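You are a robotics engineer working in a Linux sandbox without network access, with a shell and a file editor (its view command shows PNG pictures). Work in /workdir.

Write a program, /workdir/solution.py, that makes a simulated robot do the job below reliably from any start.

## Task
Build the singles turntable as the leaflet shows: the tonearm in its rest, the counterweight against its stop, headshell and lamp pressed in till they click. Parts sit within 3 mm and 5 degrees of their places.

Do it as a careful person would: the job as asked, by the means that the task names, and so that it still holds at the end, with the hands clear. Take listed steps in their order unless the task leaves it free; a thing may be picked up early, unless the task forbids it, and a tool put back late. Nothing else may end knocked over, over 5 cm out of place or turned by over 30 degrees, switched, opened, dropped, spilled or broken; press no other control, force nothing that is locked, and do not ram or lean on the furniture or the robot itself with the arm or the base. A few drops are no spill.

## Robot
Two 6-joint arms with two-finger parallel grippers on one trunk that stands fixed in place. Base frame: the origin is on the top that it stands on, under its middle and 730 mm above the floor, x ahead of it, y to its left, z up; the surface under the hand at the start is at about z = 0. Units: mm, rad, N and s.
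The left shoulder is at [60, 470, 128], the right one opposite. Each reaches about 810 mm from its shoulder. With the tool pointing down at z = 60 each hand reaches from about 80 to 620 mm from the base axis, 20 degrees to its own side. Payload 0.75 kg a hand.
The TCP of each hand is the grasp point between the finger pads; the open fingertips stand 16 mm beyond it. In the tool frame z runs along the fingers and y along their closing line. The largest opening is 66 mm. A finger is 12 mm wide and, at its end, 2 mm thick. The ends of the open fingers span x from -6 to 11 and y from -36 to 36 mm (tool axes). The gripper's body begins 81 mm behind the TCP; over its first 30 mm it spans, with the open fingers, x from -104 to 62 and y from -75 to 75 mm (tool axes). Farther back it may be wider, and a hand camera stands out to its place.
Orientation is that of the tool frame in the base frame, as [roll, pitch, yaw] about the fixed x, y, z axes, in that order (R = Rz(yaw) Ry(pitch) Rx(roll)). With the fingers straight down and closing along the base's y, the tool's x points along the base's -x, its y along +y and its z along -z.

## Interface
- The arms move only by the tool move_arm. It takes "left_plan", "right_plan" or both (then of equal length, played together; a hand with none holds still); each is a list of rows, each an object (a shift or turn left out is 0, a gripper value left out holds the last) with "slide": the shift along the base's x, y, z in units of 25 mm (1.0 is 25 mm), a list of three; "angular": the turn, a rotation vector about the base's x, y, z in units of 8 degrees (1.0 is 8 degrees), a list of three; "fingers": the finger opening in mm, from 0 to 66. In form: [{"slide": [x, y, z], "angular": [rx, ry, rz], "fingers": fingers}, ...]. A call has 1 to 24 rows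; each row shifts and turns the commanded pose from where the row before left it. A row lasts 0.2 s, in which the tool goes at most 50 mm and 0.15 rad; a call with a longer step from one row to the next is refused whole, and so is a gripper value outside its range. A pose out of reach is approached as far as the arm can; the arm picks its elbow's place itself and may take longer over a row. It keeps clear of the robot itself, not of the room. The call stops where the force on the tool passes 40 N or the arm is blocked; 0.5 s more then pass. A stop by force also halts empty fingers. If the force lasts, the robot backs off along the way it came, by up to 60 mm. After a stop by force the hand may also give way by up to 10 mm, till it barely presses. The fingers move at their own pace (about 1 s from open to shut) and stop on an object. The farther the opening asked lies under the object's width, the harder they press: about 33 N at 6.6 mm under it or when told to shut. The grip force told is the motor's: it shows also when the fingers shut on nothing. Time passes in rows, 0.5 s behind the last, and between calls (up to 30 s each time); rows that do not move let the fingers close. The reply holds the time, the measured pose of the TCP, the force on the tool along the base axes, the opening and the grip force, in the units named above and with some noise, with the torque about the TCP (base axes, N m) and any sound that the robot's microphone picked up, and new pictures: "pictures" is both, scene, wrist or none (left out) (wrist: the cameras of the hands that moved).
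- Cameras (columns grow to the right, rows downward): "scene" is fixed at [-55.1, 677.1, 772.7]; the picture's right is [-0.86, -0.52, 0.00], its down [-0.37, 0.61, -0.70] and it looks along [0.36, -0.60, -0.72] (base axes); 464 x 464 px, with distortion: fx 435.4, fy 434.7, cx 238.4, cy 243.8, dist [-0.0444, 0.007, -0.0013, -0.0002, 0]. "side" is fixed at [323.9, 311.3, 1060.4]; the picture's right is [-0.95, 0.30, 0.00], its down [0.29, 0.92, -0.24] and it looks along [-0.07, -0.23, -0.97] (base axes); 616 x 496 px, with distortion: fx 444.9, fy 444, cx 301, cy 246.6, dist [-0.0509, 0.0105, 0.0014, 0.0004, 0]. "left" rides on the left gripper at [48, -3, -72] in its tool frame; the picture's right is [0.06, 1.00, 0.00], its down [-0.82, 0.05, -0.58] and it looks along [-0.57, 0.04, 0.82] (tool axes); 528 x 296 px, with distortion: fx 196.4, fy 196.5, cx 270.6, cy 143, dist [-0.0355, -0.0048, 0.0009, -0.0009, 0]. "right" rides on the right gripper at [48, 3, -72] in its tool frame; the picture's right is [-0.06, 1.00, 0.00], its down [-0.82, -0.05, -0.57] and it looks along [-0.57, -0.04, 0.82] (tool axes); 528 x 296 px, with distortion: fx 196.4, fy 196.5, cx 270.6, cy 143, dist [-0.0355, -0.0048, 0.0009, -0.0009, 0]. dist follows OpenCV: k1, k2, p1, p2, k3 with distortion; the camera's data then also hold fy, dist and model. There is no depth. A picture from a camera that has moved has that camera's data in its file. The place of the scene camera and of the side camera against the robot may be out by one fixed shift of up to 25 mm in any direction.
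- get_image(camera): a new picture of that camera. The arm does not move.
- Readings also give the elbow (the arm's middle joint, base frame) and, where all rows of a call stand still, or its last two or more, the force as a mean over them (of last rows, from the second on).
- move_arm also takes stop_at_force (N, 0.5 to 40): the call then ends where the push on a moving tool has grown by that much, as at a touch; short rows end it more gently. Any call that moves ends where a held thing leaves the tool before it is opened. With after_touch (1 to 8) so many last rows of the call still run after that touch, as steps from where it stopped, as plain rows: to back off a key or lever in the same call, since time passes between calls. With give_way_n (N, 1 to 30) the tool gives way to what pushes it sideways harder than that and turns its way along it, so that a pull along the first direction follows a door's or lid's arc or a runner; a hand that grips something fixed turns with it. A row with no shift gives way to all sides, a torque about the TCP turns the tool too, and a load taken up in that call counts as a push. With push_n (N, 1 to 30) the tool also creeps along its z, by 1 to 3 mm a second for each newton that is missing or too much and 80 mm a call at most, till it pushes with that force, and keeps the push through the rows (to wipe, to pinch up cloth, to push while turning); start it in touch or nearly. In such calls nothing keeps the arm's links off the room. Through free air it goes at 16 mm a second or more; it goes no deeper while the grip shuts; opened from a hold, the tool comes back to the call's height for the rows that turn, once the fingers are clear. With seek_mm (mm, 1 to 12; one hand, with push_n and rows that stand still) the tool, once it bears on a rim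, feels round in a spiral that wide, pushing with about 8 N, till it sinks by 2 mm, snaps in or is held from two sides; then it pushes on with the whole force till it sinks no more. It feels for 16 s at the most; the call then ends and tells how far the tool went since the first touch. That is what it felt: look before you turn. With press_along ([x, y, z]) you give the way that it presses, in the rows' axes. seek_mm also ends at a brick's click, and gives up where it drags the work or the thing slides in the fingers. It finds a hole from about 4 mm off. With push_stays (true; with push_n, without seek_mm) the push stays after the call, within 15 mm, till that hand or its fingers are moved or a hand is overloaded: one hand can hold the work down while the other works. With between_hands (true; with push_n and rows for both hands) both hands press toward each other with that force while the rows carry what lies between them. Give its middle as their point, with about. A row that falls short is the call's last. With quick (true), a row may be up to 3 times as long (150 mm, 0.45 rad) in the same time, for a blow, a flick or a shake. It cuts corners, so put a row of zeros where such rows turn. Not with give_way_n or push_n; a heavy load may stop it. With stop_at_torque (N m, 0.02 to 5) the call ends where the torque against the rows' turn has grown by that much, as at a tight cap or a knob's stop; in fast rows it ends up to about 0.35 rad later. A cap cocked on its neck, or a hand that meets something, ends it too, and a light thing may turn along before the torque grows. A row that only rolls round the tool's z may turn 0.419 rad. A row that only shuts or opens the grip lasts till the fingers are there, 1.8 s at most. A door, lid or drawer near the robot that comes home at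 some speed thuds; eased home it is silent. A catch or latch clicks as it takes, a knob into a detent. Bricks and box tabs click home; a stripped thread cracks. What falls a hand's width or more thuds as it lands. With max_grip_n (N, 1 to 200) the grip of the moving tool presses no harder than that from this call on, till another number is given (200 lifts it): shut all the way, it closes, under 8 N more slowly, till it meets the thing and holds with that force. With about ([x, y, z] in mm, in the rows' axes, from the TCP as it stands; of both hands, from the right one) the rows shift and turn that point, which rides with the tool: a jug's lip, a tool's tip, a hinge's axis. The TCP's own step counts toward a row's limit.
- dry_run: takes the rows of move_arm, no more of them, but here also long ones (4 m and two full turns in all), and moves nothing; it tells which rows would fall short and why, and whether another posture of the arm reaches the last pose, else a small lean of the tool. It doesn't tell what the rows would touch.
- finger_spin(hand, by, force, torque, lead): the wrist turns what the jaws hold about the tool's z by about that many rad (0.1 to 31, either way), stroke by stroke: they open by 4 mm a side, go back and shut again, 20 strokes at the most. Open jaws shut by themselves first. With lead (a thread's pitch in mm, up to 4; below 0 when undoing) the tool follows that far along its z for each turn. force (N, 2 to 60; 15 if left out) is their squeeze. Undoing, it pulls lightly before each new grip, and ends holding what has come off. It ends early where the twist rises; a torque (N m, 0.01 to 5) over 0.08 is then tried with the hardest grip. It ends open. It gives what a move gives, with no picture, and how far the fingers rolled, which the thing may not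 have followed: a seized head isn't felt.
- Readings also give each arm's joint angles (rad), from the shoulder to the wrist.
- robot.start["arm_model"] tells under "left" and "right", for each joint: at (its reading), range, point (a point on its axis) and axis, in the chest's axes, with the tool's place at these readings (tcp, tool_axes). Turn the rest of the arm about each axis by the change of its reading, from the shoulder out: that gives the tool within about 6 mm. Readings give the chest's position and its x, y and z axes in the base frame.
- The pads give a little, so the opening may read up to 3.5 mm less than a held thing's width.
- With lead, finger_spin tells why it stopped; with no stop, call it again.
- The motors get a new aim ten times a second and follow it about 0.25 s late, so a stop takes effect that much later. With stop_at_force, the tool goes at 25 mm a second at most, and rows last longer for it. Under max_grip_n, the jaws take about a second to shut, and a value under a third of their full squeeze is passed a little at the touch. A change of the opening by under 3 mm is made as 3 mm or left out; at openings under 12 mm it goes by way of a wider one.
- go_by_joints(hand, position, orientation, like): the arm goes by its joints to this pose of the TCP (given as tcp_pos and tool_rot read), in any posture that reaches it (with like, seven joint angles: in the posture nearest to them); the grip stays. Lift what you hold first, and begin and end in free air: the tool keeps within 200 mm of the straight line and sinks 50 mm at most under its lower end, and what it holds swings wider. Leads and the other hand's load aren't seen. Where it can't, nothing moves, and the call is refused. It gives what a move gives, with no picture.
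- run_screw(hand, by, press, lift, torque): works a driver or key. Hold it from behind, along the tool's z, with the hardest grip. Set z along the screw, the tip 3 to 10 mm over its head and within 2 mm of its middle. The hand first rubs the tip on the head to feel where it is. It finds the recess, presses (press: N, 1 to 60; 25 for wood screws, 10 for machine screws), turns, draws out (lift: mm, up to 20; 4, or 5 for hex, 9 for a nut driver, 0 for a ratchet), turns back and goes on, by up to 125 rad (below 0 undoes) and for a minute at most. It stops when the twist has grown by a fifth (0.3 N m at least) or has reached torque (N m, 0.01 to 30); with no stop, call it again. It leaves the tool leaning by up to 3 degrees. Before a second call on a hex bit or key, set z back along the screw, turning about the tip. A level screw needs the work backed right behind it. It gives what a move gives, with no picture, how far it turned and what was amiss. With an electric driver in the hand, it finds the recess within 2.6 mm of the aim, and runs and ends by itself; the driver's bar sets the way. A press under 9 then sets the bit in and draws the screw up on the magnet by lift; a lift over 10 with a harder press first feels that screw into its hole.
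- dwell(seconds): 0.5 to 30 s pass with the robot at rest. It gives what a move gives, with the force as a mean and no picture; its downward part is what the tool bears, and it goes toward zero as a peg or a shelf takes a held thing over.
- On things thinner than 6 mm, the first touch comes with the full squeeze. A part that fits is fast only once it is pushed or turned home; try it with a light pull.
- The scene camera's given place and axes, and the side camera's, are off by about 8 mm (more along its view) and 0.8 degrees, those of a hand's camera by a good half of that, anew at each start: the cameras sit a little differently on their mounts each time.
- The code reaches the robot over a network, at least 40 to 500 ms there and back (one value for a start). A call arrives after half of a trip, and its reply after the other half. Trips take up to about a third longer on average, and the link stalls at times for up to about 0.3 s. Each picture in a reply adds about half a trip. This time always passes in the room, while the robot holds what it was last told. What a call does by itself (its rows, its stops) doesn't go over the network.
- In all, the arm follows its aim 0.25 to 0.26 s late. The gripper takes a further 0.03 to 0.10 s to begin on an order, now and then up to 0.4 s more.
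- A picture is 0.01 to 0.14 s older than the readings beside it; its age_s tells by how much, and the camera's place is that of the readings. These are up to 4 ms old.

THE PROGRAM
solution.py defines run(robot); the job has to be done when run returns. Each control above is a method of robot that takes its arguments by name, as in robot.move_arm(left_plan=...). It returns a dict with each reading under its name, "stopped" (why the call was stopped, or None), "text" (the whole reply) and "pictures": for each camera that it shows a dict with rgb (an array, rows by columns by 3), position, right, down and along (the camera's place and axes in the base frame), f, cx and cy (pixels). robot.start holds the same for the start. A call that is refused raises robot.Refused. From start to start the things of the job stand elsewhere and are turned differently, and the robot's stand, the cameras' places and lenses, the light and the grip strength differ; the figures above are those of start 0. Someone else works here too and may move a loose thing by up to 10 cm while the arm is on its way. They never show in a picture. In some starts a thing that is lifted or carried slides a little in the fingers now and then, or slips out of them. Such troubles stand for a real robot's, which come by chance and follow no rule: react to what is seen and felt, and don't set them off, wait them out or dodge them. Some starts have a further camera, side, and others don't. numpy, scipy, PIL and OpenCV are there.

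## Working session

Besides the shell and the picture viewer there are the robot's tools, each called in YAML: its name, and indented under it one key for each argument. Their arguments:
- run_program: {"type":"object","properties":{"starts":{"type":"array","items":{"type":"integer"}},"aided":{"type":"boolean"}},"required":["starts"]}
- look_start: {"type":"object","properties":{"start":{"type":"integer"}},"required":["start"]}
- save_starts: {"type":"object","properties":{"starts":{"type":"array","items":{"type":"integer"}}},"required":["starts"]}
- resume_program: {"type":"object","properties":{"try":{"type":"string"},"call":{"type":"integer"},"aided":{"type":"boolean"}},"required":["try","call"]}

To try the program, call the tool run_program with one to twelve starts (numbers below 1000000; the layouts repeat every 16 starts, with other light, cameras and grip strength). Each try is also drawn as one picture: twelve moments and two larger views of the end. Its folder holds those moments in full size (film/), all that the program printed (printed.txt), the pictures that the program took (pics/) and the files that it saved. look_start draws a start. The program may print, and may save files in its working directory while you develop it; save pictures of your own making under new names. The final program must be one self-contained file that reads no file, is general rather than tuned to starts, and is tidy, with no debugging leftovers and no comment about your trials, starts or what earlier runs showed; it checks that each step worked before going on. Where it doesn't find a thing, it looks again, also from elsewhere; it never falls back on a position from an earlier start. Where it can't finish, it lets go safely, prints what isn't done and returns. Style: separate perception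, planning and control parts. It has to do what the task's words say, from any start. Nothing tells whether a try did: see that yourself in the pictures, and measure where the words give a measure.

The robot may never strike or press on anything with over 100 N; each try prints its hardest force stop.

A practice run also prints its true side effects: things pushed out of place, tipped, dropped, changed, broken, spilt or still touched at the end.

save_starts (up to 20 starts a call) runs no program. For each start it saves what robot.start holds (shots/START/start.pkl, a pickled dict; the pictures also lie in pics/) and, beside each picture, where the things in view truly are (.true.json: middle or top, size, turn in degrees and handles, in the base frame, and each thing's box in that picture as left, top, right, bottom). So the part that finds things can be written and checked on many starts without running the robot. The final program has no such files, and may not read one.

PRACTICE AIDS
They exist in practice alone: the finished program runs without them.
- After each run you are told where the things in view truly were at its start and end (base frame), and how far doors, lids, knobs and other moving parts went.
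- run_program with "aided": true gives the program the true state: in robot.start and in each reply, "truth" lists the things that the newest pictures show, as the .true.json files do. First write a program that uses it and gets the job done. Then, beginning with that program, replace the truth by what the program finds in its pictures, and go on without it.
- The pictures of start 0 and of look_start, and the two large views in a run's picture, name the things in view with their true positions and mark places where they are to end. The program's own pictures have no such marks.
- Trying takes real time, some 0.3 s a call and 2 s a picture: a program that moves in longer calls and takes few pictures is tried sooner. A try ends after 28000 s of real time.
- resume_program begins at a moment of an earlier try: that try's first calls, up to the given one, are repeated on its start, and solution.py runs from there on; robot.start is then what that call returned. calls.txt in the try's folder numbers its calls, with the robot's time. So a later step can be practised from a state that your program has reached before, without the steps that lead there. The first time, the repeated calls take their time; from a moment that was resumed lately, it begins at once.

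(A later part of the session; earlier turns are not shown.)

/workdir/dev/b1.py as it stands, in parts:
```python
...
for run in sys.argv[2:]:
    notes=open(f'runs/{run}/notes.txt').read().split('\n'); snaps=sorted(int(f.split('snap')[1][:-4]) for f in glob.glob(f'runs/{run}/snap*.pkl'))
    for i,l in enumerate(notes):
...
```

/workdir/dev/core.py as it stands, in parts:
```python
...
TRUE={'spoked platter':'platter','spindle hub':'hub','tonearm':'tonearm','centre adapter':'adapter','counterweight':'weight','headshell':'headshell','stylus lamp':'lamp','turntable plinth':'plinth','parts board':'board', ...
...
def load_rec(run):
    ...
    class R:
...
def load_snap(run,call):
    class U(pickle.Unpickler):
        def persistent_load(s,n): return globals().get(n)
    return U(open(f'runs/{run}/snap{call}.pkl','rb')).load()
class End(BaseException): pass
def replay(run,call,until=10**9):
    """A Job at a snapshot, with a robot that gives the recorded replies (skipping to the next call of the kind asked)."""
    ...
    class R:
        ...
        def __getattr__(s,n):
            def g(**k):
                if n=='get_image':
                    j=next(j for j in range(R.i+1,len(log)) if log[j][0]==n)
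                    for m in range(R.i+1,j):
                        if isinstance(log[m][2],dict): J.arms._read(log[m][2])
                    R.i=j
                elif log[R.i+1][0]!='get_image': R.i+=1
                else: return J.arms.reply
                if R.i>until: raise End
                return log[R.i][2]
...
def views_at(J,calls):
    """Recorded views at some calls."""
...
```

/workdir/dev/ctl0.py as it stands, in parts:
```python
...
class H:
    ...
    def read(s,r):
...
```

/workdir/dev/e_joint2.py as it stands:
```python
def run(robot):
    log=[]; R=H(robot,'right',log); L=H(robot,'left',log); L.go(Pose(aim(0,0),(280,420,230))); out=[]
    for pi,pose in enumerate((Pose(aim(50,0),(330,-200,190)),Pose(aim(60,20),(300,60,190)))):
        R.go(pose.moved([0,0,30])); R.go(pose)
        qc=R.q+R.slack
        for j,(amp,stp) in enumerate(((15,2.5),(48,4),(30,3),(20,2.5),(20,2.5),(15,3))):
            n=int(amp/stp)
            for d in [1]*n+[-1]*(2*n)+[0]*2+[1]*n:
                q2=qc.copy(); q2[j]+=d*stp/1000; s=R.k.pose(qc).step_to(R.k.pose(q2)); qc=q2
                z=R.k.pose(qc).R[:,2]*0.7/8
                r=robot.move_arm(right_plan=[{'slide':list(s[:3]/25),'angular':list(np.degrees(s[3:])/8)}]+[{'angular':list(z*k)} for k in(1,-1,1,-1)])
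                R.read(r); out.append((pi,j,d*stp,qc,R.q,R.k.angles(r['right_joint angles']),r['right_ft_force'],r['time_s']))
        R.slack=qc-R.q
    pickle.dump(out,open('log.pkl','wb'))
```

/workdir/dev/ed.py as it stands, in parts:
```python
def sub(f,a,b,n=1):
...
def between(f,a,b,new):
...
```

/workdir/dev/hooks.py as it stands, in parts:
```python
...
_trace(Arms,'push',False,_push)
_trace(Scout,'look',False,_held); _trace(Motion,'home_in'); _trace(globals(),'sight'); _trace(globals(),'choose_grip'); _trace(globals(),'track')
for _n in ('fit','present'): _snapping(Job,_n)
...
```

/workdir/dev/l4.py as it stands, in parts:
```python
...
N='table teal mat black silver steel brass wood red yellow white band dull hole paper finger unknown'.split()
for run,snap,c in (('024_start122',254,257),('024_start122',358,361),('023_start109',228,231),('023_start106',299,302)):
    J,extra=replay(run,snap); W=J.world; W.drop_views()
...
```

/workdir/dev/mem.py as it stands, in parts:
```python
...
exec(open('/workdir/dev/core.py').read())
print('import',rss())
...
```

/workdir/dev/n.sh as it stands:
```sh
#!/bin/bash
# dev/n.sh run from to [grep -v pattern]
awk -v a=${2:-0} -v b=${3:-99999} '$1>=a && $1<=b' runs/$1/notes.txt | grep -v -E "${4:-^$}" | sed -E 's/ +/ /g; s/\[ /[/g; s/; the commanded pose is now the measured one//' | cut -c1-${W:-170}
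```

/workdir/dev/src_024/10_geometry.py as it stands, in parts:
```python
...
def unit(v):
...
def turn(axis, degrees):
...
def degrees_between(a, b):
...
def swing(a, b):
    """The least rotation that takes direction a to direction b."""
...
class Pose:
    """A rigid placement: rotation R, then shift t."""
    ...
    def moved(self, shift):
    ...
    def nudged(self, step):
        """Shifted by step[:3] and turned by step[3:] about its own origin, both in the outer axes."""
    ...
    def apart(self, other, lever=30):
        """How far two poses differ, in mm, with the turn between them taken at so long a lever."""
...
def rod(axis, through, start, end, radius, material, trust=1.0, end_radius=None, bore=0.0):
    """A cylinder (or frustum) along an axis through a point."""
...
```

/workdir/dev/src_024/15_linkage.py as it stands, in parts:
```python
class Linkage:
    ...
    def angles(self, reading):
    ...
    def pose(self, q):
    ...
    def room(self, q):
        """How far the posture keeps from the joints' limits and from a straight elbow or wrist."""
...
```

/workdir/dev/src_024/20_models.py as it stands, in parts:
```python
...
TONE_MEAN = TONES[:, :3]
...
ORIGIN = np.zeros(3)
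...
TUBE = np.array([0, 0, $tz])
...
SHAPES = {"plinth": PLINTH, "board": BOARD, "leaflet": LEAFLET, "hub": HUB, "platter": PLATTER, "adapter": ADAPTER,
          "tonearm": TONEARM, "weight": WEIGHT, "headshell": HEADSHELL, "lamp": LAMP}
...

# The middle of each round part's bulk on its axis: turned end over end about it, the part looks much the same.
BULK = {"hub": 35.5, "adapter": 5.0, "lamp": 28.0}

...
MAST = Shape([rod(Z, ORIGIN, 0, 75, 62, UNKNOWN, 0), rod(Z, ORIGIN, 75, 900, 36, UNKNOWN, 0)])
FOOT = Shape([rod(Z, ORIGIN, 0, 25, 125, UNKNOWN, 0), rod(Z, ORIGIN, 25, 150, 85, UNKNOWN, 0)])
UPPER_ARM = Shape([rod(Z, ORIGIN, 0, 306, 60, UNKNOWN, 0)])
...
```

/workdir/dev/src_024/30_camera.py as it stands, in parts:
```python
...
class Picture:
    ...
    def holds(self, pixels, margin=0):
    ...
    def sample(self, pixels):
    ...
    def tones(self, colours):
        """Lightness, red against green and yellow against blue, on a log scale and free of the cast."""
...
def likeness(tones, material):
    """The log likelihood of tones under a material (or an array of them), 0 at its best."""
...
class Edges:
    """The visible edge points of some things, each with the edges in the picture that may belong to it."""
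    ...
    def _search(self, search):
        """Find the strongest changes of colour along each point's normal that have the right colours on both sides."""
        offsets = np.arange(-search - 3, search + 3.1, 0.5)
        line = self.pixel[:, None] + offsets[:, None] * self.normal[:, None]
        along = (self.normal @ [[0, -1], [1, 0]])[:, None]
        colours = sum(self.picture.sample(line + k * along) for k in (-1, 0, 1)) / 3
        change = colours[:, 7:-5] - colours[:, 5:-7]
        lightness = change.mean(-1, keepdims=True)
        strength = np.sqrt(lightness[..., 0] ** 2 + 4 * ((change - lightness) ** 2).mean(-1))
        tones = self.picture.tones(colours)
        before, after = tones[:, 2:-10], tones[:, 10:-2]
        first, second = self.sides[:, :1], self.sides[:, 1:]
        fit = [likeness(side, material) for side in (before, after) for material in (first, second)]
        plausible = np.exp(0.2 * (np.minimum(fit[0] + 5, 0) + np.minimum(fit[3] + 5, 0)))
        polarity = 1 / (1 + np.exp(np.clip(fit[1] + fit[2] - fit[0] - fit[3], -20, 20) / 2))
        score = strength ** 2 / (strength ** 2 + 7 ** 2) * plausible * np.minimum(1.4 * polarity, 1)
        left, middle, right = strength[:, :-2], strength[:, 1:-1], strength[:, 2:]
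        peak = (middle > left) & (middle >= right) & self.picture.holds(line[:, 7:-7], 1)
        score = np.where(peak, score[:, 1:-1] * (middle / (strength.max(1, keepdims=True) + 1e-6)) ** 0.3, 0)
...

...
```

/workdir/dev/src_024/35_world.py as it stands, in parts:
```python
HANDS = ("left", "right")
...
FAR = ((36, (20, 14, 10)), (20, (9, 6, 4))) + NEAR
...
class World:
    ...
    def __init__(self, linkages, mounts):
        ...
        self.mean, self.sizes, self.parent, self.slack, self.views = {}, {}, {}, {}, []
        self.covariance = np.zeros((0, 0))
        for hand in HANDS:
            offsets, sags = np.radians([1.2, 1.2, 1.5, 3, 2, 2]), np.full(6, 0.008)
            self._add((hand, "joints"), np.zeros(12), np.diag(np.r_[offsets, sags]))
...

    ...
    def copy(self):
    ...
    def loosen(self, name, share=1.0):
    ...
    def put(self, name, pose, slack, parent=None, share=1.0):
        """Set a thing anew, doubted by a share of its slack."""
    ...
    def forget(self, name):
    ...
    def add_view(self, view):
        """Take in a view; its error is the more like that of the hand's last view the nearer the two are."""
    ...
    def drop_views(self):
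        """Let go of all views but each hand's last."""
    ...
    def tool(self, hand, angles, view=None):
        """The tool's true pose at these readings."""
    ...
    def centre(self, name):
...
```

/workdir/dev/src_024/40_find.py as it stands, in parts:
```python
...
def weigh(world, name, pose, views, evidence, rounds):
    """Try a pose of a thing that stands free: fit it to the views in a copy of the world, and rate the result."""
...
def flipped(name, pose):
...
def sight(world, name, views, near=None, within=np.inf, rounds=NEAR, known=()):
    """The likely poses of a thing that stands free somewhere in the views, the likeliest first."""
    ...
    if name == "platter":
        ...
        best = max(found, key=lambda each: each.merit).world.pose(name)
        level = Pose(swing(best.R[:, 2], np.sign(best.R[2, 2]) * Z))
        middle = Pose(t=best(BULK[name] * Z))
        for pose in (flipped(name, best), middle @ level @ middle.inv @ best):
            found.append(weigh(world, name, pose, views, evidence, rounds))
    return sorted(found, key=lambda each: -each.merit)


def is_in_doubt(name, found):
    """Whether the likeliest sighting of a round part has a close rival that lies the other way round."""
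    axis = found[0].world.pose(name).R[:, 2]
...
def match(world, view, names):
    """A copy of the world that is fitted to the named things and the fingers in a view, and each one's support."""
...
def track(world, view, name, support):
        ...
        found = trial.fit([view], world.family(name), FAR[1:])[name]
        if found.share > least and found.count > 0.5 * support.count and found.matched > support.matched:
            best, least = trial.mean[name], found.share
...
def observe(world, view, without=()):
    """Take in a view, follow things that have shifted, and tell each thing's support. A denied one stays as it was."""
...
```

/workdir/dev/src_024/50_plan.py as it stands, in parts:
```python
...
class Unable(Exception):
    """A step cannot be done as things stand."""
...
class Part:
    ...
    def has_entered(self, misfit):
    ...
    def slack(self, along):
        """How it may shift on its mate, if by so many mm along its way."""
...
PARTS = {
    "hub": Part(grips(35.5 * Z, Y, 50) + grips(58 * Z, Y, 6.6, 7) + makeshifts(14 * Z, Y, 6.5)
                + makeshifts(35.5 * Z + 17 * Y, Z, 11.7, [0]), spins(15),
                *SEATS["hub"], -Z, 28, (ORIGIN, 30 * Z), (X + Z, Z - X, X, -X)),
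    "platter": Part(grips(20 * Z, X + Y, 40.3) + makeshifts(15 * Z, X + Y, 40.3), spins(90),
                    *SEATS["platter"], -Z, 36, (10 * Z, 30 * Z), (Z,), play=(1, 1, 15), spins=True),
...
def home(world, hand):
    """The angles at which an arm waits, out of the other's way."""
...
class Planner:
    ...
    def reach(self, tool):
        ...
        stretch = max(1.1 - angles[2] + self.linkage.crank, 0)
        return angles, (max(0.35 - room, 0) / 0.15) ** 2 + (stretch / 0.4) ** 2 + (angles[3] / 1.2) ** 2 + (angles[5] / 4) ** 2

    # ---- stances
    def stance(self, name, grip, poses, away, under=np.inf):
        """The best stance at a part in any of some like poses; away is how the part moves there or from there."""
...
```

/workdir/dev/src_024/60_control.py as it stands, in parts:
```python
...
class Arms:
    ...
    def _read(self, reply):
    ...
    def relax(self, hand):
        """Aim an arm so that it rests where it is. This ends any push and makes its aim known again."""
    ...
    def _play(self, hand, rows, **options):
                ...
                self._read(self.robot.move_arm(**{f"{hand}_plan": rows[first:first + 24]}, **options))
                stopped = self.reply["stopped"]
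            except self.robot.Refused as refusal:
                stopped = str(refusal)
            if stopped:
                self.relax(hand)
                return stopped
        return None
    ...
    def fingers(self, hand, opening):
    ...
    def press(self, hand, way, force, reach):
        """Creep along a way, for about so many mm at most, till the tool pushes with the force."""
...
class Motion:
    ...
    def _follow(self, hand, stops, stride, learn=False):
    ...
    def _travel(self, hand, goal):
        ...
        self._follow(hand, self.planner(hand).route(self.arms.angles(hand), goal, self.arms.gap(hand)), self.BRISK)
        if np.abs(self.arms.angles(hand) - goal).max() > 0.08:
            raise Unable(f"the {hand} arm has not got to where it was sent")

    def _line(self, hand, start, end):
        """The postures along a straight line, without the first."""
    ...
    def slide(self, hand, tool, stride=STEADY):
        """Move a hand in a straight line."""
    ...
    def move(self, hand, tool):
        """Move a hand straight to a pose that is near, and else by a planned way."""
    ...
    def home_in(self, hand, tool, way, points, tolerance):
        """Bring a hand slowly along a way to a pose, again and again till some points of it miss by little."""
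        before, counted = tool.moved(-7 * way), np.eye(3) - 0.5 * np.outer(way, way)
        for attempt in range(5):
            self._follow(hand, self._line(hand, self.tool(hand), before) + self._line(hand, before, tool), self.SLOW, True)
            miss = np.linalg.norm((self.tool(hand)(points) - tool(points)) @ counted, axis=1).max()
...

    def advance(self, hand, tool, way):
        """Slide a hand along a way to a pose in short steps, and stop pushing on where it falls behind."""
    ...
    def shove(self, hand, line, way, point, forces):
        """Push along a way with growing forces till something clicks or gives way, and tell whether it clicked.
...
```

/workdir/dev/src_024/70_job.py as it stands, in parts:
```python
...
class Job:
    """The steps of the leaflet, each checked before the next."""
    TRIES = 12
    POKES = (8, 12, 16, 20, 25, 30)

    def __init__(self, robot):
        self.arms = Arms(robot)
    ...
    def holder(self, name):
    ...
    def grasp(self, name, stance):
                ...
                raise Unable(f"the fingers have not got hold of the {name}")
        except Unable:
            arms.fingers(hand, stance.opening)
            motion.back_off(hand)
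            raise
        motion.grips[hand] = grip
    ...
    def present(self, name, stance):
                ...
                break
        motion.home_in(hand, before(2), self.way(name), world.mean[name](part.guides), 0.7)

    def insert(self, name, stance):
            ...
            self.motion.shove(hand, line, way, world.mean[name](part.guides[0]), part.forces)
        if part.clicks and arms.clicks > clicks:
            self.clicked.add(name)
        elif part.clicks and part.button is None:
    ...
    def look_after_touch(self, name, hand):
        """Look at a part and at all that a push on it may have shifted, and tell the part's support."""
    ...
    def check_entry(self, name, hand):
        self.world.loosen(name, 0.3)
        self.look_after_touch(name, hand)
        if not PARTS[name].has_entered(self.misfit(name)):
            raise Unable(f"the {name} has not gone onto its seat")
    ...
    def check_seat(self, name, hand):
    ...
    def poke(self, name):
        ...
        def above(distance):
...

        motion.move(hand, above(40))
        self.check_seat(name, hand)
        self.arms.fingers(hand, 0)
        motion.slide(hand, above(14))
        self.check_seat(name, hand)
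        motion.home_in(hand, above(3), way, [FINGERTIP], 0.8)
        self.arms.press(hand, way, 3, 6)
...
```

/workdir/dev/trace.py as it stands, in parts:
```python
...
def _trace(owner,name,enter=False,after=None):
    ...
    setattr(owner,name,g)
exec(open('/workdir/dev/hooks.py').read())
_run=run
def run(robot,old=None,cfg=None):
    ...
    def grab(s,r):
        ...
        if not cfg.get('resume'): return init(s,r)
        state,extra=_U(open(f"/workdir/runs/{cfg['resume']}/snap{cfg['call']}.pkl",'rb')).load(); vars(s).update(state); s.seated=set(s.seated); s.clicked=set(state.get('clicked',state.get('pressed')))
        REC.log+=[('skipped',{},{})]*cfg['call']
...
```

```bash
cd /workdir && export OMP_NUM_THREADS=1 OPENBLAS_NUM_THREADS=1 && cat > dev/f4.py <<'E'
from core import *
J,_=replay('024_start118',196); L=J.arms.linkages['right']
for c in range(199,210):
    r=J.log[c][2]
    if J.log[c][0]=='get_image': continue
    J.arms._read(r); a=J.arms.angles('right'); print(c,J.log[c][0],np.round(a*1000),L.pose(a).t,r['right_ft_force'],round(L.room(a),2))
E
python dev/f4.py; W=190 dev/m.sh 024_start124 0 999 "plin" "=sight|=track [a-z]+ *$" | grep -E "=locate plinth|=track plinth|=seek|=advance|=sits (hub|platter|adapter|tonearm|weight|headshell|lamp) True" | cut -c1-150 | uniq -w 30
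```

```text
199 move_arm [1298.  294. 1580.   21. 1230. 1265.] [174.4 -47.1 108.6] [-3.0, -8.6, -2.6] 0.93
201 move_arm [1278.  299. 1573.   28. 1228. 1243.] [182.2 -46.9 108.6] [-3.5, -9.2, -2.6] 0.92
202 move_arm [1278.  297. 1581.   22. 1229. 1245.] [182.5 -49.6 106.8] [-2.1, -6.4, -1.8] 0.92
203 move_arm [1282.  297. 1587.   23. 1224. 1250.] [180.7 -49.7 105.2] [-2.8, -5.6, -2.2] 0.92
204 move_arm [1280.  291. 1586.   23. 1229. 1248.] [181.3 -50.5 108.1] [-1.1, -4.8, -0.6] 0.93
205 move_arm [1280.  291. 1576.   22. 1228. 1251.] [182.3 -47.6 111.3] [-3.2, -9.6, -1.4] 0.93
206 move_arm [1272.  298. 1565.   31. 1235. 1237.] [184.6 -46.7 111.4] [-7.3, -9.3, -1.2] 0.92
207 go_by_joints [1272.  298. 1565.   31. 1236. 1237.] [184.6 -46.6 111.5] [-0.2, -1.5, -0.5] 0.92
208 move_arm [1259.  309. 1554.   62. 1239. 1204.] [185.1 -44.3 109.8] [-5.9, 9.7, 3.0] 0.91
209 go_by_joints [1259.  308. 1556.   63. 1236. 1206.] [185.  -44.2 109.6] [-1.0, -1.3, -1.9] 0.91
 54 =sits hub True aside 0.2 short 0.2 t0.2 [326. 142.9 62.2] t0.2 t-e [4. -2.9 -1.2] t0
 85 =sits platter True aside 0.7 short -1.1 t0.5 [325.4 143.6 66. ] t0.3 t-e [3.6 -3.6 -0. ] t0
 114 =sits adapter True aside 0.2 short -0.1 t0.1 [325.1 143. 86.8] t0.0 t-e [4.9 -3. -0.8] t0
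 145 =sits tonearm True aside 0.3 short -1.1 t0.3 [352.5 -3.2 90.8] t0.2 t-e [4.5 -1.8 0.2] t90
 172 =advance right aside 0.4 short 0.5 t0.6 F[14.2, 15.3, -0.9] 17s
 176 =sits weight True aside 0.1 short 0.3 t0.1 [422.4 -4. 101.3] t91.0 t-e [4.6 -1. -1.3] t91
 202 =seek right 8N aside 1.7 short -0.0 t1.7 gap 16.1 16s
 213 =sits headshell True aside 0.0 short -0.3 t0.0 [253.1 -6.7 99. ] t0.7 t-e [6.9 -1.3 -2. ] t90
 282 =sits lamp True aside 0.2 short -0.0 t0.3 [228.1 63.3 71.6] t0.2 t-e [4.9 -1.3 -0.6] t0
 284 =sits lamp True aside 0.4 short -0.0 t0.5 [227.8 63.3 71.6] t0.4 t-e [5.2 -1.3 -0.6] t0
 286 =sits headshell True aside 0.1 short 0.2 t0.3 [254.7 -6.8 98. ] t0.4 t-e [5.3 -1.2 -1. ] t90
 288 =sits weight True aside 0.4 short 0.2 t0.1 [427.9 -1.6 101. ] t90.1 t-e [4.1 -1.4 0. ] t90
 291 =sits tonearm True aside 0.4 short -0.7 t0.5 [359.3 -3.7 91.1] t0.6 t-e [4.7 -1.3 -0.1] t90
 293 =sits adapter True aside 0.5 short -0.4 t0.1 [327.4 140.7 86. ] t0.5 t-e [5.6 -1.7 -0. ] t0
 295 =sits platter True aside 0.9 short -0.9 t0.4 [327. 141.1 65.7] t0.3 t-e [5. -1.1 0.3] t0
```

View /workdir/pics/m.png

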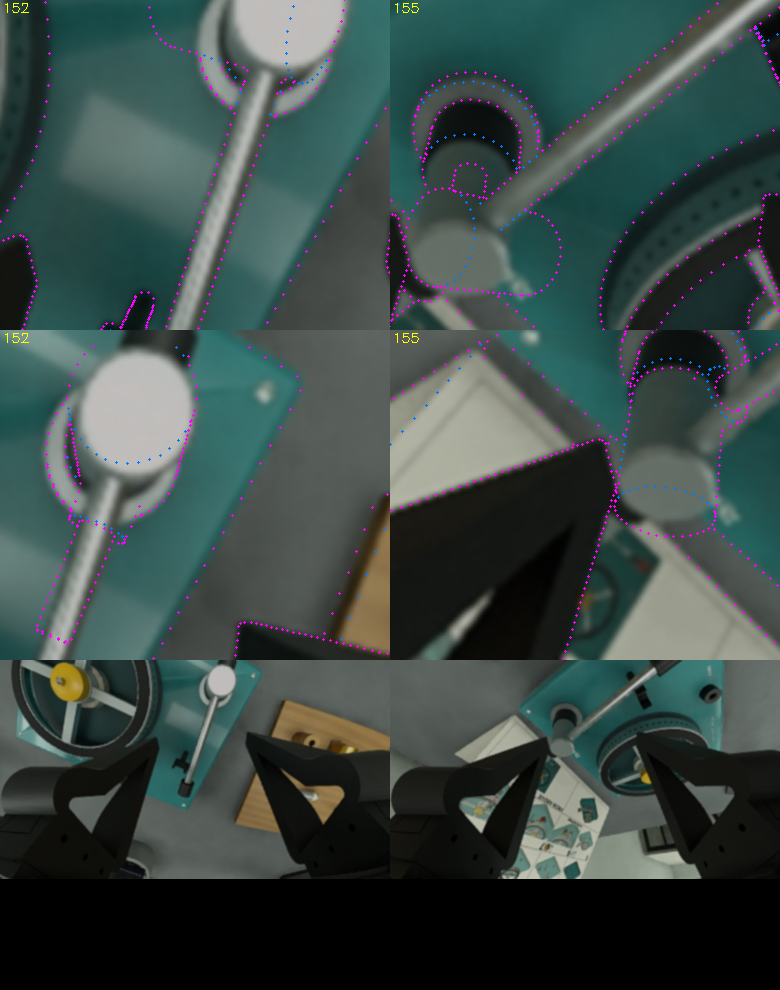

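```bash
cd /workdir && export OMP_NUM_THREADS=1 OPENBLAS_NUM_THREADS=1 && cat > dev/e1.py <<'E'
"""dataset: worlds fitted to a recorded view, for held parts (present) and seated parts (the view before the next fit)"""
from core import *
import re
out=[]
for run in sorted(glob.glob('runs/02[34]_*')):
    run=run[5:]; notes=open(f'runs/{run}/notes.txt').read().split('\n'); log=None
    seen=set()
    for i,l in enumerate(notes):
        m=re.match(r' *(\d+) +(present|fit) (\w+)',l)
        if not m or (m[2],m[3]) in seen: continue
        seen.add((m[2],m[3])); call=int(m[1])
        if m[2]=='present' and m[3] not in ('lamp','tonearm','hub','headshell'): continue
        if m[2]=='fit' and m[3] not in ('platter','weight','lamp'): continue
        S,_=load_snap(run,call); W=S['world']
        if m[2]=='present':
            if log is None: log=load_rec(run)[0]
            J=Job.__new__(Job); vars(J).update(S); J.log=log
            c=next(j for j in range(call+1,len(log)) if log[j][0]=='get_image'); v,=views_at(J,[c]); name=m[3]
            W.drop_views(); W.loosen(name,0.25); W.add_view(v); W,s=match(W,v,list(W.parent)); kind='held '
        else:
            name={'platter':'hub','weight':'tonearm','lamp':'headshell'}[m[3]]; v=W.views[-1]; kind='seat '
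        for o in W.views:
            if o is not v: o.picture=None
        v.picture.smooth=v.picture.smooth.astype(np.float16)
        out.append((run,kind+name,name,W,v))
    # seated lamp: from the last present snapshot
    for i,l in enumerate(notes):
        m=re.match(r' *(\d+) +release lamp',l)
        if m: rel=int(m[1])
        m=re.match(r' *(\d+) +present lamp',l)
        if m: pre=int(m[1])
    if any('release lamp' in l for l in notes) and run!='024_start122':
        S,_=load_snap(run,pre); J=Job.__new__(Job); vars(J).update(S); J.log=log; W0=J.world; W0.drop_views()
        W0.put('lamp',PARTS['lamp'].seat.moved(0.7*Z),PARTS['lamp'].slack(4),'plinth',0.7)
        for c in [j for j in range(rel+1,len(log)) if log[j][0]=='get_image'][:3]:
            v,=views_at(J,[c]); W=W0.copy(); W.loosen('plinth',0.2); W.add_view(v); W,s=match(W,v,list(W.parent))
            for o in W.views:
                if o is not v: o.picture=None
            v.picture.smooth=v.picture.smooth.astype(np.float16)
            if s['lamp'].count>15: out.append((run,'seat lamp','lamp',W,v))
    print(run,len(out),flush=True)
pickle.dump(out,open('dev/e1.pkl','wb'))
E
python dev/e1.py | tail -1; ls -la dev/e1.pkl; python - <<'E'
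import json
for n,t in zip('table teal mat black silver steel brass wood red yellow white band dull hole paper finger unknown'.split(),json.load(open('dev/tones.json'))): print(n,[round(v,2) for v in t])
E
```

```text
024_start126 226
-rw-r--r-- 1 agent agent 241854861 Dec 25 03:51 dev/e1.pkl
table [4.7, -0.08, -0.09, 0.17, 0.0, 0.02, -0.0, 0.0, 0.02]
teal [4.56, -0.69, -0.4, 0.39, 0.07, 0.12, 0.03, 0.06, 0.02]
mat [4.37, -0.37, -0.25, 0.15, 0.04, 0.06, 0.02, 0.03, 0.02]
black [3.85, -0.12, -0.1, 0.32, 0.06, 0.1, 0.03, 0.06, 0.03]
silver [4.81, -0.08, -0.07, 0.4, 0.01, 0.04, 0.0, 0.04, 0.03]
steel [4.77, -0.07, -0.01, 0.33, 0.02, 0.06, 0.0, 0.07, 0.04]
brass [4.37, 0.21, 1.01, 0.39, -0.1, 0.08, -0.27, 0.14, 0.17]
wood [4.77, 0.17, 0.39, 0.19, -0.01, 0.02, -0.02, 0.04, 0.04]
red [4.53, 0.77, 0.45, 0.43, -0.14, 0.15, -0.17, 0.07, 0.05]
yellow [4.68, 0.17, 1.24, 0.24, -0.01, 0.02, -0.1, 0.1, 0.19]
white [5.18, -0.02, 0.03, 0.24, 0.0, 0.02, -0.01, 0.01, 0.02]
band [5.17, -0.01, 0.12, 0.22, -0.0, 0.02, -0.03, 0.01, 0.04]
dull [4.4, -0.09, -0.08, 0.38, 0.01, 0.04, 0, 0.02, 0.03]
hole [3.41, 0.24, 0.64, 0.32, -0.04, 0.1, -0.01, 0.23, 0.17]
paper [5.15, -0.06, -0.02, 0.28, 0.05, 0.07, 0.02, 0.04, 0.02]
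finger [3.53, -0.06, -0.03, 0.26, -0.01, 0.04, -0.01, 0.04, 0.04]
unknown [4.74, 0.0, 0.0, 1, 0, 0.5, 0, 0, 0.5]
```

```bash
cd /workdir && export OMP_NUM_THREADS=1 OPENBLAS_NUM_THREADS=1 && cat > dev/e2.py <<'E'
from core import *
import collections
D=pickle.load(open('dev/e1.pkl','rb'))
def variant(weber,shadow):
    def _search(self, search):
        offsets = np.arange(-search - 3, search + 3.1, 0.5)
        line = self.pixel[:, None] + offsets[:, None] * self.normal[:, None]
        along = (self.normal @ [[0, -1], [1, 0]])[:, None]
        colours = sum(self.picture.sample(line + k * along) for k in (-1, 0, 1)) / 3
        change = colours[:, 7:-5] - colours[:, 5:-7]
        lightness = change.mean(-1, keepdims=True)
        strength = np.sqrt(lightness[..., 0] ** 2 + 4 * ((change - lightness) ** 2).mean(-1))
        if weber: strength=strength*np.clip(weber/(colours[:,6:-6].mean(-1)+20),1,2.5)
        tones = self.picture.tones(colours)
        before, after = tones[:, 2:-10], tones[:, 10:-2]
        first, second = self.sides[:, :1], self.sides[:, 1:]
        if shadow:
            shade=shadow*np.clip((before[...,:1]+after[...,:1]-TONE_MEAN[first][...,:1]-TONE_MEAN[second][...,:1])/2,-1.3,0)*X
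            before,after=before-shade,after-shade
        fit = [likeness(side, material) for side in (before, after) for material in (first, second)]
        plausible = np.exp(0.2 * (np.minimum(fit[0] + 5, 0) + np.minimum(fit[3] + 5, 0)))
        polarity = 1 / (1 + np.exp(np.clip(fit[1] + fit[2] - fit[0] - fit[3], -20, 20) / 2))
        score = strength ** 2 / (strength ** 2 + 7 ** 2) * plausible * np.minimum(1.4 * polarity, 1)
        left, middle, right = strength[:, :-2], strength[:, 1:-1], strength[:, 2:]
        peak = (middle > left) & (middle >= right) & self.picture.holds(line[:, 7:-7], 1)
        score = np.where(peak, score[:, 1:-1] * (middle / (strength.max(1, keepdims=True) + 1e-6)) ** 0.3, 0)
        place = offsets[7:-7] + 0.25 * (left - right) / np.minimum(left + right - 2 * middle, -1e-6)
        best = np.argsort(-score, 1)[:, :self.CANDIDATES]
        self.score = np.take_along_axis(score, best, 1)
        self.offset = np.where(self.score > 0, np.take_along_axis(place, best, 1), 0)
    return _search
for arg in sys.argv[1:]:
    Edges._search=variant(*map(float,arg.split(','))); rng=np.random.default_rng(0); R=collections.defaultdict(lambda:([],[],[]))
    for run,kind,name,W0,v in D:
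        keep=v.picture.smooth; v.picture.smooth=keep.astype(np.float32)
        W=W0.copy(); W.loosen(name,0.25); s=W.fit([v],[name])[name]
        if s.count>15:
            R[kind][0].append(s.share); P=W.mean[name]; sh=SHAPES[name]
            for k in range(3):
                T=W0.copy(); T.loosen(name)
                d=unit(rng.normal(size=3)*([1,0,1] if 'held' in kind else [1,1,0.3]))*rng.uniform(8,20)
                T.mean[name]=P.nudged(np.r_[d,Y*rng.normal()*0.4*('held' in kind)])
                f=T.fit([v],[name],FAR[1:])[name]
                if f.count>15 and np.linalg.norm(T.mean[name](PARTS[name].guides)-P(PARTS[name].guides),axis=1).max()>5: R[kind][1].append(f.share); R[kind][2].append(f.matched/s.matched)
        v.picture.smooth=keep
    print('==',arg)
    for k,(t,f,r) in sorted(R.items()): print(f'{k:15s} n{len(t):3d} true',np.percentile(t,[0,10,50]).round(2),f' false n{len(f):3d}',np.percentile(f,[50,90,100]).round(2),'ratio',np.percentile(r,[50,90,100]).round(2),'auc %.3f'%np.mean(np.array(t)[:,None]>np.array(f)),flush=True)
E
(timeout 560 python dev/e2.py 0,0 0,0.8 > /tmp/a.txt 2>&1 &  timeout 560 python dev/e2.py 100,0 100,0.8 > /tmp/b.txt 2>&1; wait); cat /tmp/a.txt /tmp/b.txt
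```

```text
== 0,0
held headshell  n 23 true [0.6  0.6  0.62]  false n 47 [0.3  0.4  0.59] ratio [0.42 0.67 0.88] auc 1.000
held hub        n 23 true [0.65 0.7  0.74]  false n 61 [0.23 0.46 0.53] ratio [0.26 0.57 0.76] auc 1.000
held lamp       n 23 true [0.42 0.49 0.61]  false n 54 [0.26 0.42 0.67] ratio [0.4  0.76 1.09] auc 0.969
held tonearm    n 23 true [0.7  0.71 0.74]  false n 52 [0.35 0.45 0.67] ratio [0.43 0.65 0.83] auc 1.000
seat headshell  n 23 true [0.82 0.83 0.83]  false n 69 [0.1  0.45 0.63] ratio [0.16 0.61 0.81] auc 1.000
seat hub        n 23 true [0.69 0.71 0.75]  false n 69 [0.14 0.3  0.53] ratio [0.19 0.4  0.71] auc 1.000
seat lamp       n 65 true [0.53 0.68 0.73]  false n191 [0.16 0.48 0.79] ratio [0.22 0.67 1.02] auc 0.985
seat tonearm    n 23 true [0.68 0.71 0.75]  false n 69 [0.22 0.41 0.62] ratio [0.3  0.58 0.81] auc 1.000
== 0,0.8
held headshell  n 23 true [0.63 0.65 0.67]  false n 46 [0.3  0.47 0.64] ratio [0.43 0.69 0.91] auc 0.999
held hub        n 23 true [0.66 0.71 0.75]  false n 61 [0.24 0.47 0.55] ratio [0.27 0.56 0.76] auc 1.000
held lamp       n 23 true [0.5  0.57 0.66]  false n 53 [0.25 0.47 0.69] ratio [0.37 0.77 0.96] auc 0.960
held tonearm    n 23 true [0.7  0.71 0.74]  false n 52 [0.36 0.48 0.68] ratio [0.43 0.67 0.82] auc 1.000
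seat headshell  n 23 true [0.83 0.83 0.83]  false n 69 [0.1  0.46 0.63] ratio [0.17 0.61 0.84] auc 1.000
seat hub        n 23 true [0.72 0.73 0.79]  false n 69 [0.15 0.32 0.67] ratio [0.18 0.41 0.86] auc 1.000
seat lamp       n 65 true [0.54 0.69 0.74]  false n191 [0.17 0.5  0.79] ratio [0.22 0.68 1.02] auc 0.985
seat tonearm    n 23 true [0.67 0.71 0.75]  false n 69 [0.22 0.4  0.63] ratio [0.29 0.57 0.81] auc 1.000
== 100,0
held headshell  n 23 true [0.62 0.63 0.65]  false n 48 [0.32 0.52 0.61] ratio [0.47 0.71 0.9 ] auc 1.000
held hub        n 23 true [0.65 0.7  0.73]  false n 61 [0.26 0.45 0.52] ratio [0.28 0.56 0.8 ] auc 1.000
held lamp       n 23 true [0.47 0.52 0.64]  false n 53 [0.28 0.46 0.68] ratio [0.41 0.82 0.97] auc 0.970
held tonearm    n 23 true [0.72 0.72 0.75]  false n 51 [0.36 0.49 0.55] ratio [0.42 0.66 0.73] auc 1.000
seat headshell  n 23 true [0.83 0.84 0.84]  false n 69 [0.1  0.45 0.64] ratio [0.15 0.61 0.85] auc 1.000
seat hub        n 23 true [0.7  0.72 0.75]  false n 69 [0.15 0.32 0.52] ratio [0.19 0.43 0.69] auc 1.000
seat lamp       n 65 true [0.53 0.67 0.73]  false n189 [0.17 0.5  0.79] ratio [0.23 0.69 1.09] auc 0.983
seat tonearm    n 23 true [0.69 0.71 0.75]  false n 69 [0.22 0.41 0.58] ratio [0.3  0.57 0.81] auc 1.000
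== 100,0.8
held headshell  n 23 true [0.67 0.68 0.71]  false n 49 [0.35 0.53 0.65] ratio [0.49 0.7  0.91] auc 1.000
held hub        n 23 true [0.67 0.72 0.75]  false n 61 [0.26 0.46 0.53] ratio [0.28 0.56 0.81] auc 1.000
held lamp       n 23 true [0.56 0.6  0.69]  false n 51 [0.28 0.47 0.7 ] ratio [0.4 0.8 1. ] auc 0.975
held tonearm    n 23 true [0.72 0.73 0.76]  false n 50 [0.39 0.5  0.55] ratio [0.43 0.68 0.76] auc 1.000
seat headshell  n 23 true [0.83 0.84 0.84]  false n 69 [0.1  0.46 0.64] ratio [0.16 0.61 0.88] auc 1.000
seat hub        n 23 true [0.73 0.74 0.79]  false n 69 [0.15 0.33 0.65] ratio [0.19 0.42 0.84] auc 1.000
seat lamp       n 65 true [0.54 0.68 0.73]  false n190 [0.17 0.51 0.79] ratio [0.23 0.69 1.11] auc 0.983
seat tonearm    n 23 true [0.69 0.71 0.75]  false n 69 [0.23 0.41 0.58] ratio [0.3  0.57 0.81] auc 1.000
```

```bash
cd /workdir && export OMP_NUM_THREADS=1 OPENBLAS_NUM_THREADS=1 && rm dev/e1.pkl && python - <<'E'
import sys; sys.path.insert(0,'dev')
from ed import *
# edges in shadow
between('30','''        """Find the strongest changes of colour along''','''        fit = [likeness''','''        """Find the strongest changes of colour along each point's normal that have the right colours on both sides.

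        An edge may lie in shadow: then it is fainter, and both of its sides are darker alike.
        """
        offsets = np.arange(-search - 3, search + 3.1, 0.5)
        line = self.pixel[:, None] + offsets[:, None] * self.normal[:, None]
        along = (self.normal @ [[0, -1], [1, 0]])[:, None]
        colours = sum(self.picture.sample(line + k * along) for k in (-1, 0, 1)) / 3
        change = colours[:, 7:-5] - colours[:, 5:-7]
        lightness = change.mean(-1, keepdims=True)
        strength = np.sqrt(lightness[..., 0] ** 2 + 4 * ((change - lightness) ** 2).mean(-1))
        strength *= 100 / np.clip(colours[:, 6:-6].mean(-1) + 20, 40, 100)
        tones = self.picture.tones(colours)
        before, after = tones[:, 2:-10], tones[:, 10:-2]
        first, second = self.sides[:, :1], self.sides[:, 1:]
        shadow = np.clip(0.4 * (before + after - TONE_MEAN[first] - TONE_MEAN[second]), -1, 0) * [1, 0, 0]
''')
sub('30','fit = [likeness(side, material) for side','fit = [likeness(side - shadow, material) for side')
sub('40','found.matched > support.matched:','found.matched > 1.2 * support.matched:')
# levelled hypotheses
sub('20','''# The middle of each round part's bulk on its axis: turned end over end about it, the part looks much the same.
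BULK = {"hub": 35.5, "adapter": 5.0, "lamp": 28.0}''','''# The middle of some parts' bulk on their z axis: turned upside down about it, such a part looks much the same.
BULK = {"hub": 35.5, "adapter": 5.0, "tonearm": TUBE[2], "lamp": 28.0}''')
between('40','''        level = Pose(swing(best.R[:, 2], np.sign''','''    return sorted(found''','''        middle = Pose(t=best(BULK[name] * Z))
        level = middle @ Pose(swing(best.R[:, 2], Z)) @ middle.inv @ best
        found += [weigh(world, name, pose, views, evidence, rounds)
                  for pose in (flipped(name, best), level, flipped(name, level))]
''')
sub('40','Whether the likeliest sighting of a round part has','Whether the likeliest sighting of a part has')
# own foot, shunned poses
sub('20','rod(Z, ORIGIN, 0, 25, 125, UNKNOWN, 0), rod(Z, ORIGIN, 25, 150, 85, UNKNOWN, 0)','rod(Z, ORIGIN, 0, 25, 125, UNKNOWN, 0), rod(Z, ORIGIN, 25, 160, 96, UNKNOWN, 0)')
sub('35','''        self.covariance = np.zeros((0, 0))
''','''        self.covariance = np.zeros((0, 0))
        self.shunned = {hand: [] for hand in HANDS}     # the poses at which each hand has run into trouble
''')
sub('50','''        return angles, (max(0.35 - room, 0) / 0.15) ** 2 + (stretch / 0.4) ** 2 + (angles[3] / 1.2) ** 2 + (angles[5] / 4) ** 2
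''','''        strain = np.array([max(0.35 - room, 0) / 0.15, stretch / 0.4, angles[3] / 1.2, angles[5] / 4])
        trouble = sum(max(1 - tool.apart(pose, 100) / 90, 0) for pose in self.world.shunned[self.hand])
        return angles, strain @ strain + 6 * trouble
''')
sub('60','''                stopped = self.reply["stopped"]
''','''                stopped = self.reply["stopped"] or "out of reach" in self.reply["text"] and "it fell short"
''')
sub('60','''        if stopped:
            raise Unable(f"the {hand} arm was stopped on its way ({stopped})")
''','''        if not stopped and np.abs(self.arms.angles(hand) - stops[-1]).max() > 0.08:
            stopped = "it lagged far behind"
            self.arms.relax(hand)
        if stopped:
            self.world.shunned[hand].append(self.world.tool(hand, stops[-1]))
            raise Unable(f"the {hand} arm has not got to where it was sent ({stopped})")
''')
sub('60','''        if np.abs(self.arms.angles(hand) - goal).max() > 0.08:
            raise Unable(f"the {hand} arm has not got to where it was sent")
''','')
between('60','''        for attempt in range(5):
            self._follow''','''    def advance''','''        for attempt in range(8):
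            self._follow(hand, self._line(hand, self.tool(hand), before) + self._line(hand, before, tool), self.SLOW, True)
            miss = np.linalg.norm((self.tool(hand)(points) - tool(points)) @ counted, axis=1).max()
            if miss < tolerance * (1 + attempt / 4):
                return
        raise Unable(f"the {hand} hand does not come to rest where it should")

''')
sub('70','''        except Unable:
            arms.fingers(hand, stance.opening)
''','''        except Unable:
            self.world.shunned[hand].append(stance.tool)
            arms.fingers(hand, stance.opening)
''')
# tapping
sub('70','''    POKES = (8, 12, 16, 20, 25, 30)
''','''    POKES = (8, 12, 16, 20, 25, 30)
    TAPS = (0, 180, 90, 270, 45, 225, 135, 315, 0, 180)     # the directions, in degrees, in which to feel for a hole
''')
between('70','''        motion.home_in(hand, before(2), self.way(name)''','''        if part.clicks and arms.clicks > clicks:
            self.clicked''','''        self.line_up(name, stance.tool)

    def line_up(self, name, line):
        """Bring a held part to just short of its mate, on the line along which the tool would come to a pose."""
        part, way = PARTS[name], self.way(name)
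        self.motion.home_in(self.holder(name), line.moved(-(part.depth + 2) * way), way,
                            self.world.mean[name](part.guides), 0.7)

    def enter(self, name, line):
        """Tap a lined-up part on its mate till it goes in, each time a little aside of where it has sunk deepest.

        Returns the line on which it went in.
        """
        part, way, best, least = PARTS[name], self.way(name), line, np.inf
        aside = 1.7 * unit(np.cross(way, line.R[:, 1]))
        for direction in (None, *self.TAPS):
            if direction is not None:
                line = best.moved(turn(way, direction) @ aside)
                self.line_up(name, line)
            self.arms.press(self.holder(name), way, 4, part.depth + 4)
            misfit = self.misfit(name)
            if part.has_entered(misfit):
                return line
            if misfit.short < least - 0.4:
                best, least = line, misfit.short
        raise Unable(f"the {name} has not found its way onto its seat")

    def insert(self, name, stance):
        """Ease a presented part onto its mate and push it home."""
        arms, part, hand, clicks = self.arms, PARTS[name], stance.hand, self.arms.clicks
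        line = self.enter(name, stance.tool)
        if not (part.clicks and arms.clicks > clicks):
            self.check_entry(name, hand)
            self.motion.shove(hand, line, self.way(name), self.world.mean[name](part.guides[0]), part.forces)
''')
sub('70','''        self.look_after_touch(name, hand)
        if not PARTS[name].has_entered(self.misfit(name)):''','''        if self.look_after_touch(name, hand).denies or not PARTS[name].has_entered(self.misfit(name)):''')
sub('70','''        motion.move(hand, above(40))
        self.check_seat(name, hand)
        self.arms.fingers(hand, 0)
        motion.slide(hand, above(14))
        self.check_seat(name, hand)
''','''        motion.move(hand, above(40))
        self.check_entry(name, hand)
        self.arms.fingers(hand, 0)
        motion.slide(hand, above(14))
        self.check_entry(name, hand)
''')
sub('/workdir/dev/hooks.py',"_trace(Motion,'home_in'); ","_trace(Motion,'home_in',False,lambda a,r:'%.2f'%np.linalg.norm(a[0].tool(a[1])(a[4])-a[2](a[4]),axis=1).max()); ")
sub('/workdir/dev/trace.py',"s.seated=set(s.seated);","s.seated=set(s.seated); vars(s.world).setdefault('shunned',{h:[] for h in HANDS});")
sub('/workdir/dev/core.py',"    return U(open(f'runs/{run}/snap{call}.pkl','rb')).load()","    S=U(open(f'runs/{run}/snap{call}.pkl','rb')).load(); vars(S[0]['world']).setdefault('shunned',{h:[] for h in HANDS}); return S")
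E
python dev/build.py && python dev/lint.py | tail -20; cat dev/b2.py; ls dev/*.pkl; python dev/a1.py 024_start112 145 tonearm 152,155 | tail -n +3 | head -5
```

```text
unused local lift in parking
unused local spot in genexpr
unused local others in _free
unused local without in viewpoints
unused local seats in seating_grips
unused local probes in handover
unused local pose in _meeting
unused local leeway in choose_grip
unused local loose in choose_grip
unused local seats in choose_grip
unused local chest in __init__
unused local hand in _rows
unused local start in _rows
unused local end in _rows
unused local hand in _line
unused local target in look_at
unused local distance in look_at
unused local eyes in look_at
unused local pose in grasp
longest line 128
import pickle,numpy as np,glob
D=sum((pickle.load(open(f,'rb')) for f in sorted(glob.glob('dev/b1?.pkl'))),[])
for run,last,name,t,rows in D:
    b=rows[0]; o=[r for r in rows if r[6]@b[6]<0.7]
    f=lambda r:f's{r[0]:.2f}/{r[1]:.0f} e{r[1]*(r[0]-.4):.0f} o{r[2]:.0f}/{r[3]:.0f} g{r[4]:.0f} t{np.degrees(np.arccos(r[6][2])):.0f}'
    e=max(o,key=lambda r:r[1]*(r[0]-.4)+r[4]) if o else None
    print(run[4:],last[0],name[:4],'T',t['tilt'],'|',f(b),'|',f(o[0]) if o else '','|',f(e) if o and e is not o[0] else '')
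dev/b1a.pkl
dev/b1b.pkl
dev/m1.pkl
202.5 0.77 207 6286 7215.0 [361.22  -7.12  89.9 ] 2
200.9 0.76 207 6273 7214.0 [361.23  -7.09  89.73] 2
200.9 0.76 207 6273 7214.0 [361.23  -7.09  89.73] 2
151.1 0.65 206 5025 7860.0 [360.95  -6.86 111.51] 177
151.1 0.65 206 5025 7860.0 [360.95  -6.86 111.51] 177
```

```bash
cd /workdir && cat dev/b1.py; python dev/b2.py | wc -l
```

```text
from core import *
import re
out=[]
for run in sys.argv[2:]:
    notes=open(f'runs/{run}/notes.txt').read().split('\n'); snaps=sorted(int(f.split('snap')[1][:-4]) for f in glob.glob(f'runs/{run}/snap*.pkl'))
    for i,l in enumerate(notes):
        m=re.match(r'\s*(\d+)\s+locate (hub|adapter)',l)
        if not m: continue
        name=m[2]; calls=[]
        for l2 in notes[i+1:]:
            if '=look ' in l2: calls.append(int(l2.split()[0]))
            if '=sight '+name in l2 and not '=track' in l2 and len(calls)>=2: 
                last=calls[-2:]
            if '=locate' in l2 or 'UNABLE' in l2: break
        if 'UNABLE' in l2 or len(calls)<2: continue
        J,_=replay(run,max(s for s in snaps if s<=int(m[1]))); W=J.world; W.drop_views()
        if W.parent.get(name) in HANDS: W.forget(name)
        V=views_at(J,last)
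        for v in V: observe(W,v,[name])
        t=[t for c in last for t in J.log[c][2].get('truth',[]) if TRUE[t['name']]==name]
        if not t: continue
        t=t[-1]; F=sight(W,name,V,np.array(t['centre']),140)
        rows=[(f.support.share,f.support.count,f.odds,f.pixels,f.merit-max(f.odds,-.2*f.pixels)/50-f.support.count*(f.support.share-.4),f.world.centre(name),f.world.pose(name).R[:,2]) for f in F]
        out.append((run,last,name,t,rows))
pickle.dump(out,open(sys.argv[1],'wb'))
22
```

```bash
cd /workdir && export OMP_NUM_THREADS=1 OPENBLAS_NUM_THREADS=1 && cat > dev/b3.py <<'E'
"""regression: sight() on the recorded views of each locate, against the truth"""
from core import *
import re
for run in sys.argv[1:]:
    run=run.split('/')[-1]
    notes=open(f'runs/{run}/notes.txt').read().split('\n'); snaps=sorted(int(f.split('snap')[1][:-4]) for f in glob.glob(f'runs/{run}/snap*.pkl')); log=load_rec(run)[0]
    for i,l in enumerate(notes):
        m=re.match(r'\s*(\d+)\s+locate (hub|adapter|lamp|tonearm)',l)
        if not m: continue
        name=m[2]; calls=[]
        for l2 in notes[i+1:]:
            if '=look ' in l2: calls.append(int(l2.split()[0]))
            if '=locate' in l2 or 'UNABLE' in l2: break
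        if 'UNABLE' in l2 or len(calls)<2: continue
        last=calls[-2:]
        J=Job.__new__(Job); vars(J).update(load_snap(run,max(s for s in snaps if s<=int(m[1])))[0]); J.log=log; W=J.world; W.drop_views()
        if W.parent.get(name) in HANDS: W.forget(name)
        V=views_at(J,last)
        for v in V: observe(W,v,[name])
        t=[t for c in last for t in log[c][2].get('truth',[]) if TRUE[t['name']]==name]
        if not t: continue
        t=t[-1]; F=sight(W,name,V,np.array(t['centre']),140); b=F[0]; ax=b.world.pose(name).R[:,2]
        tilt=degrees_between(ax,Z)+(90 if name=='tonearm' else 0); d=np.linalg.norm(b.world.centre(name)-t['centre'])
        rival=max([f.merit for f in F if f.world.pose(name).R[:,2]@ax<0.7],default=-99)
        print('BAD' if abs(tilt-t['tilt'])>8 or d>11 or not b.sound else 'ok',run,last,name,f"tilt {tilt:.0f}/{t['tilt']} d {d:.0f} s {b.support.share:.2f} m {b.merit:.0f} lead {b.merit-rival:.0f}",flush=True)
E
(timeout 570 python dev/b3.py runs/024_* > /tmp/a.txt 2>&1 &  timeout 570 python dev/b3.py runs/023_* > /tmp/b.txt 2>&1; wait); cat /tmp/a.txt /tmp/b.txt | cut -d' ' -f1 | sort | uniq -c; cat /tmp/a.txt /tmp/b.txt | awk '$1!="ok" || $NF<20'
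```

```text
      3 BAD
    107 ok
ok 024_start112 [89, 91] adapter tilt 1/0 d 5 s 0.69 m 254 lead 17
ok 024_start112 [116, 118] tonearm tilt 91/90 d 8 s 0.71 m 171 lead 15
BAD 024_start112 [152, 155] tonearm tilt 98/92 d 21 s 0.47 m 36 lead 18
BAD 024_start112 [173, 176] tonearm tilt 96/92 d 82 s 0.52 m -4 lead 3
ok 024_start113 [35, 38] hub tilt 92/90 d 3 s 0.73 m 168 lead 19
ok 024_start113 [138, 140] tonearm tilt 90/90 d 1 s 0.69 m 208 lead 11
ok 024_start114 [45, 47] hub tilt 54/54 d 4 s 0.79 m 227 lead 19
ok 024_start114 [113, 115] adapter tilt 178/180 d 2 s 0.72 m 249 lead 5
ok 024_start115 [81, 83] adapter tilt 1/0 d 4 s 0.71 m 274 lead 17
ok 024_start115 [111, 113] tonearm tilt 91/90 d 4 s 0.69 m 172 lead 8
ok 024_start122 [27, 29] hub tilt 29/28 d 8 s 0.80 m 469 lead 18
ok 024_start123 [126, 128] tonearm tilt 91/90 d 5 s 0.70 m 172 lead 17
ok 024_start124 [88, 91] adapter tilt 1/0 d 4 s 0.73 m 273 lead 15
ok 024_start125 [97, 100] adapter tilt 0/0 d 4 s 0.69 m 263 lead 17
ok 024_start125 [127, 129] tonearm tilt 91/90 d 3 s 0.69 m 145 lead 7
ok 024_start126 [28, 31] hub tilt 89/90 d 4 s 0.73 m 347 lead 19
ok 024_start126 [106, 108] adapter tilt 1/0 d 2 s 0.66 m 309 lead 12
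BAD 024_start126 [281, 283] lamp tilt 98/90 d 4 s 0.74 m 153 lead 122
ok 023_start100 [128, 130] tonearm tilt 90/90 d 6 s 0.74 m 183 lead 15
ok 023_start101 [31, 34] hub tilt 55/54 d 6 s 0.77 m 429 lead 15
ok 023_start101 [95, 97] adapter tilt 43/43 d 6 s 0.76 m 234 lead 18
ok 023_start104 [87, 89] adapter tilt 1/0 d 3 s 0.65 m 220 lead 15
ok 023_start105 [89, 91] adapter tilt 34/35 d 3 s 0.71 m 225 lead 17
ok 023_start109 [90, 93] adapter tilt 1/0 d 4 s 0.75 m 276 lead 16
ok 023_start110 [28, 31] hub tilt 90/90 d 1 s 0.73 m 328 lead 16
ok 023_start110 [110, 112] adapter tilt 1/0 d 2 s 0.73 m 307 lead 15
ok 023_start111 [90, 93] adapter tilt 29/31 d 5 s 0.77 m 234 lead 19
ok 023_start97 [30, 33] hub tilt 0/0 d 2 s 0.82 m 434 lead 19
ok 023_start97 [122, 124] tonearm tilt 90/90 d 0 s 0.76 m 193 lead 19
ok 023_start98 [90, 92] adapter tilt 177/180 d 2 s 0.62 m 231 lead 13
ok 023_start99 [122, 124] tonearm tilt 91/90 d 4 s 0.72 m 172 lead 15
```

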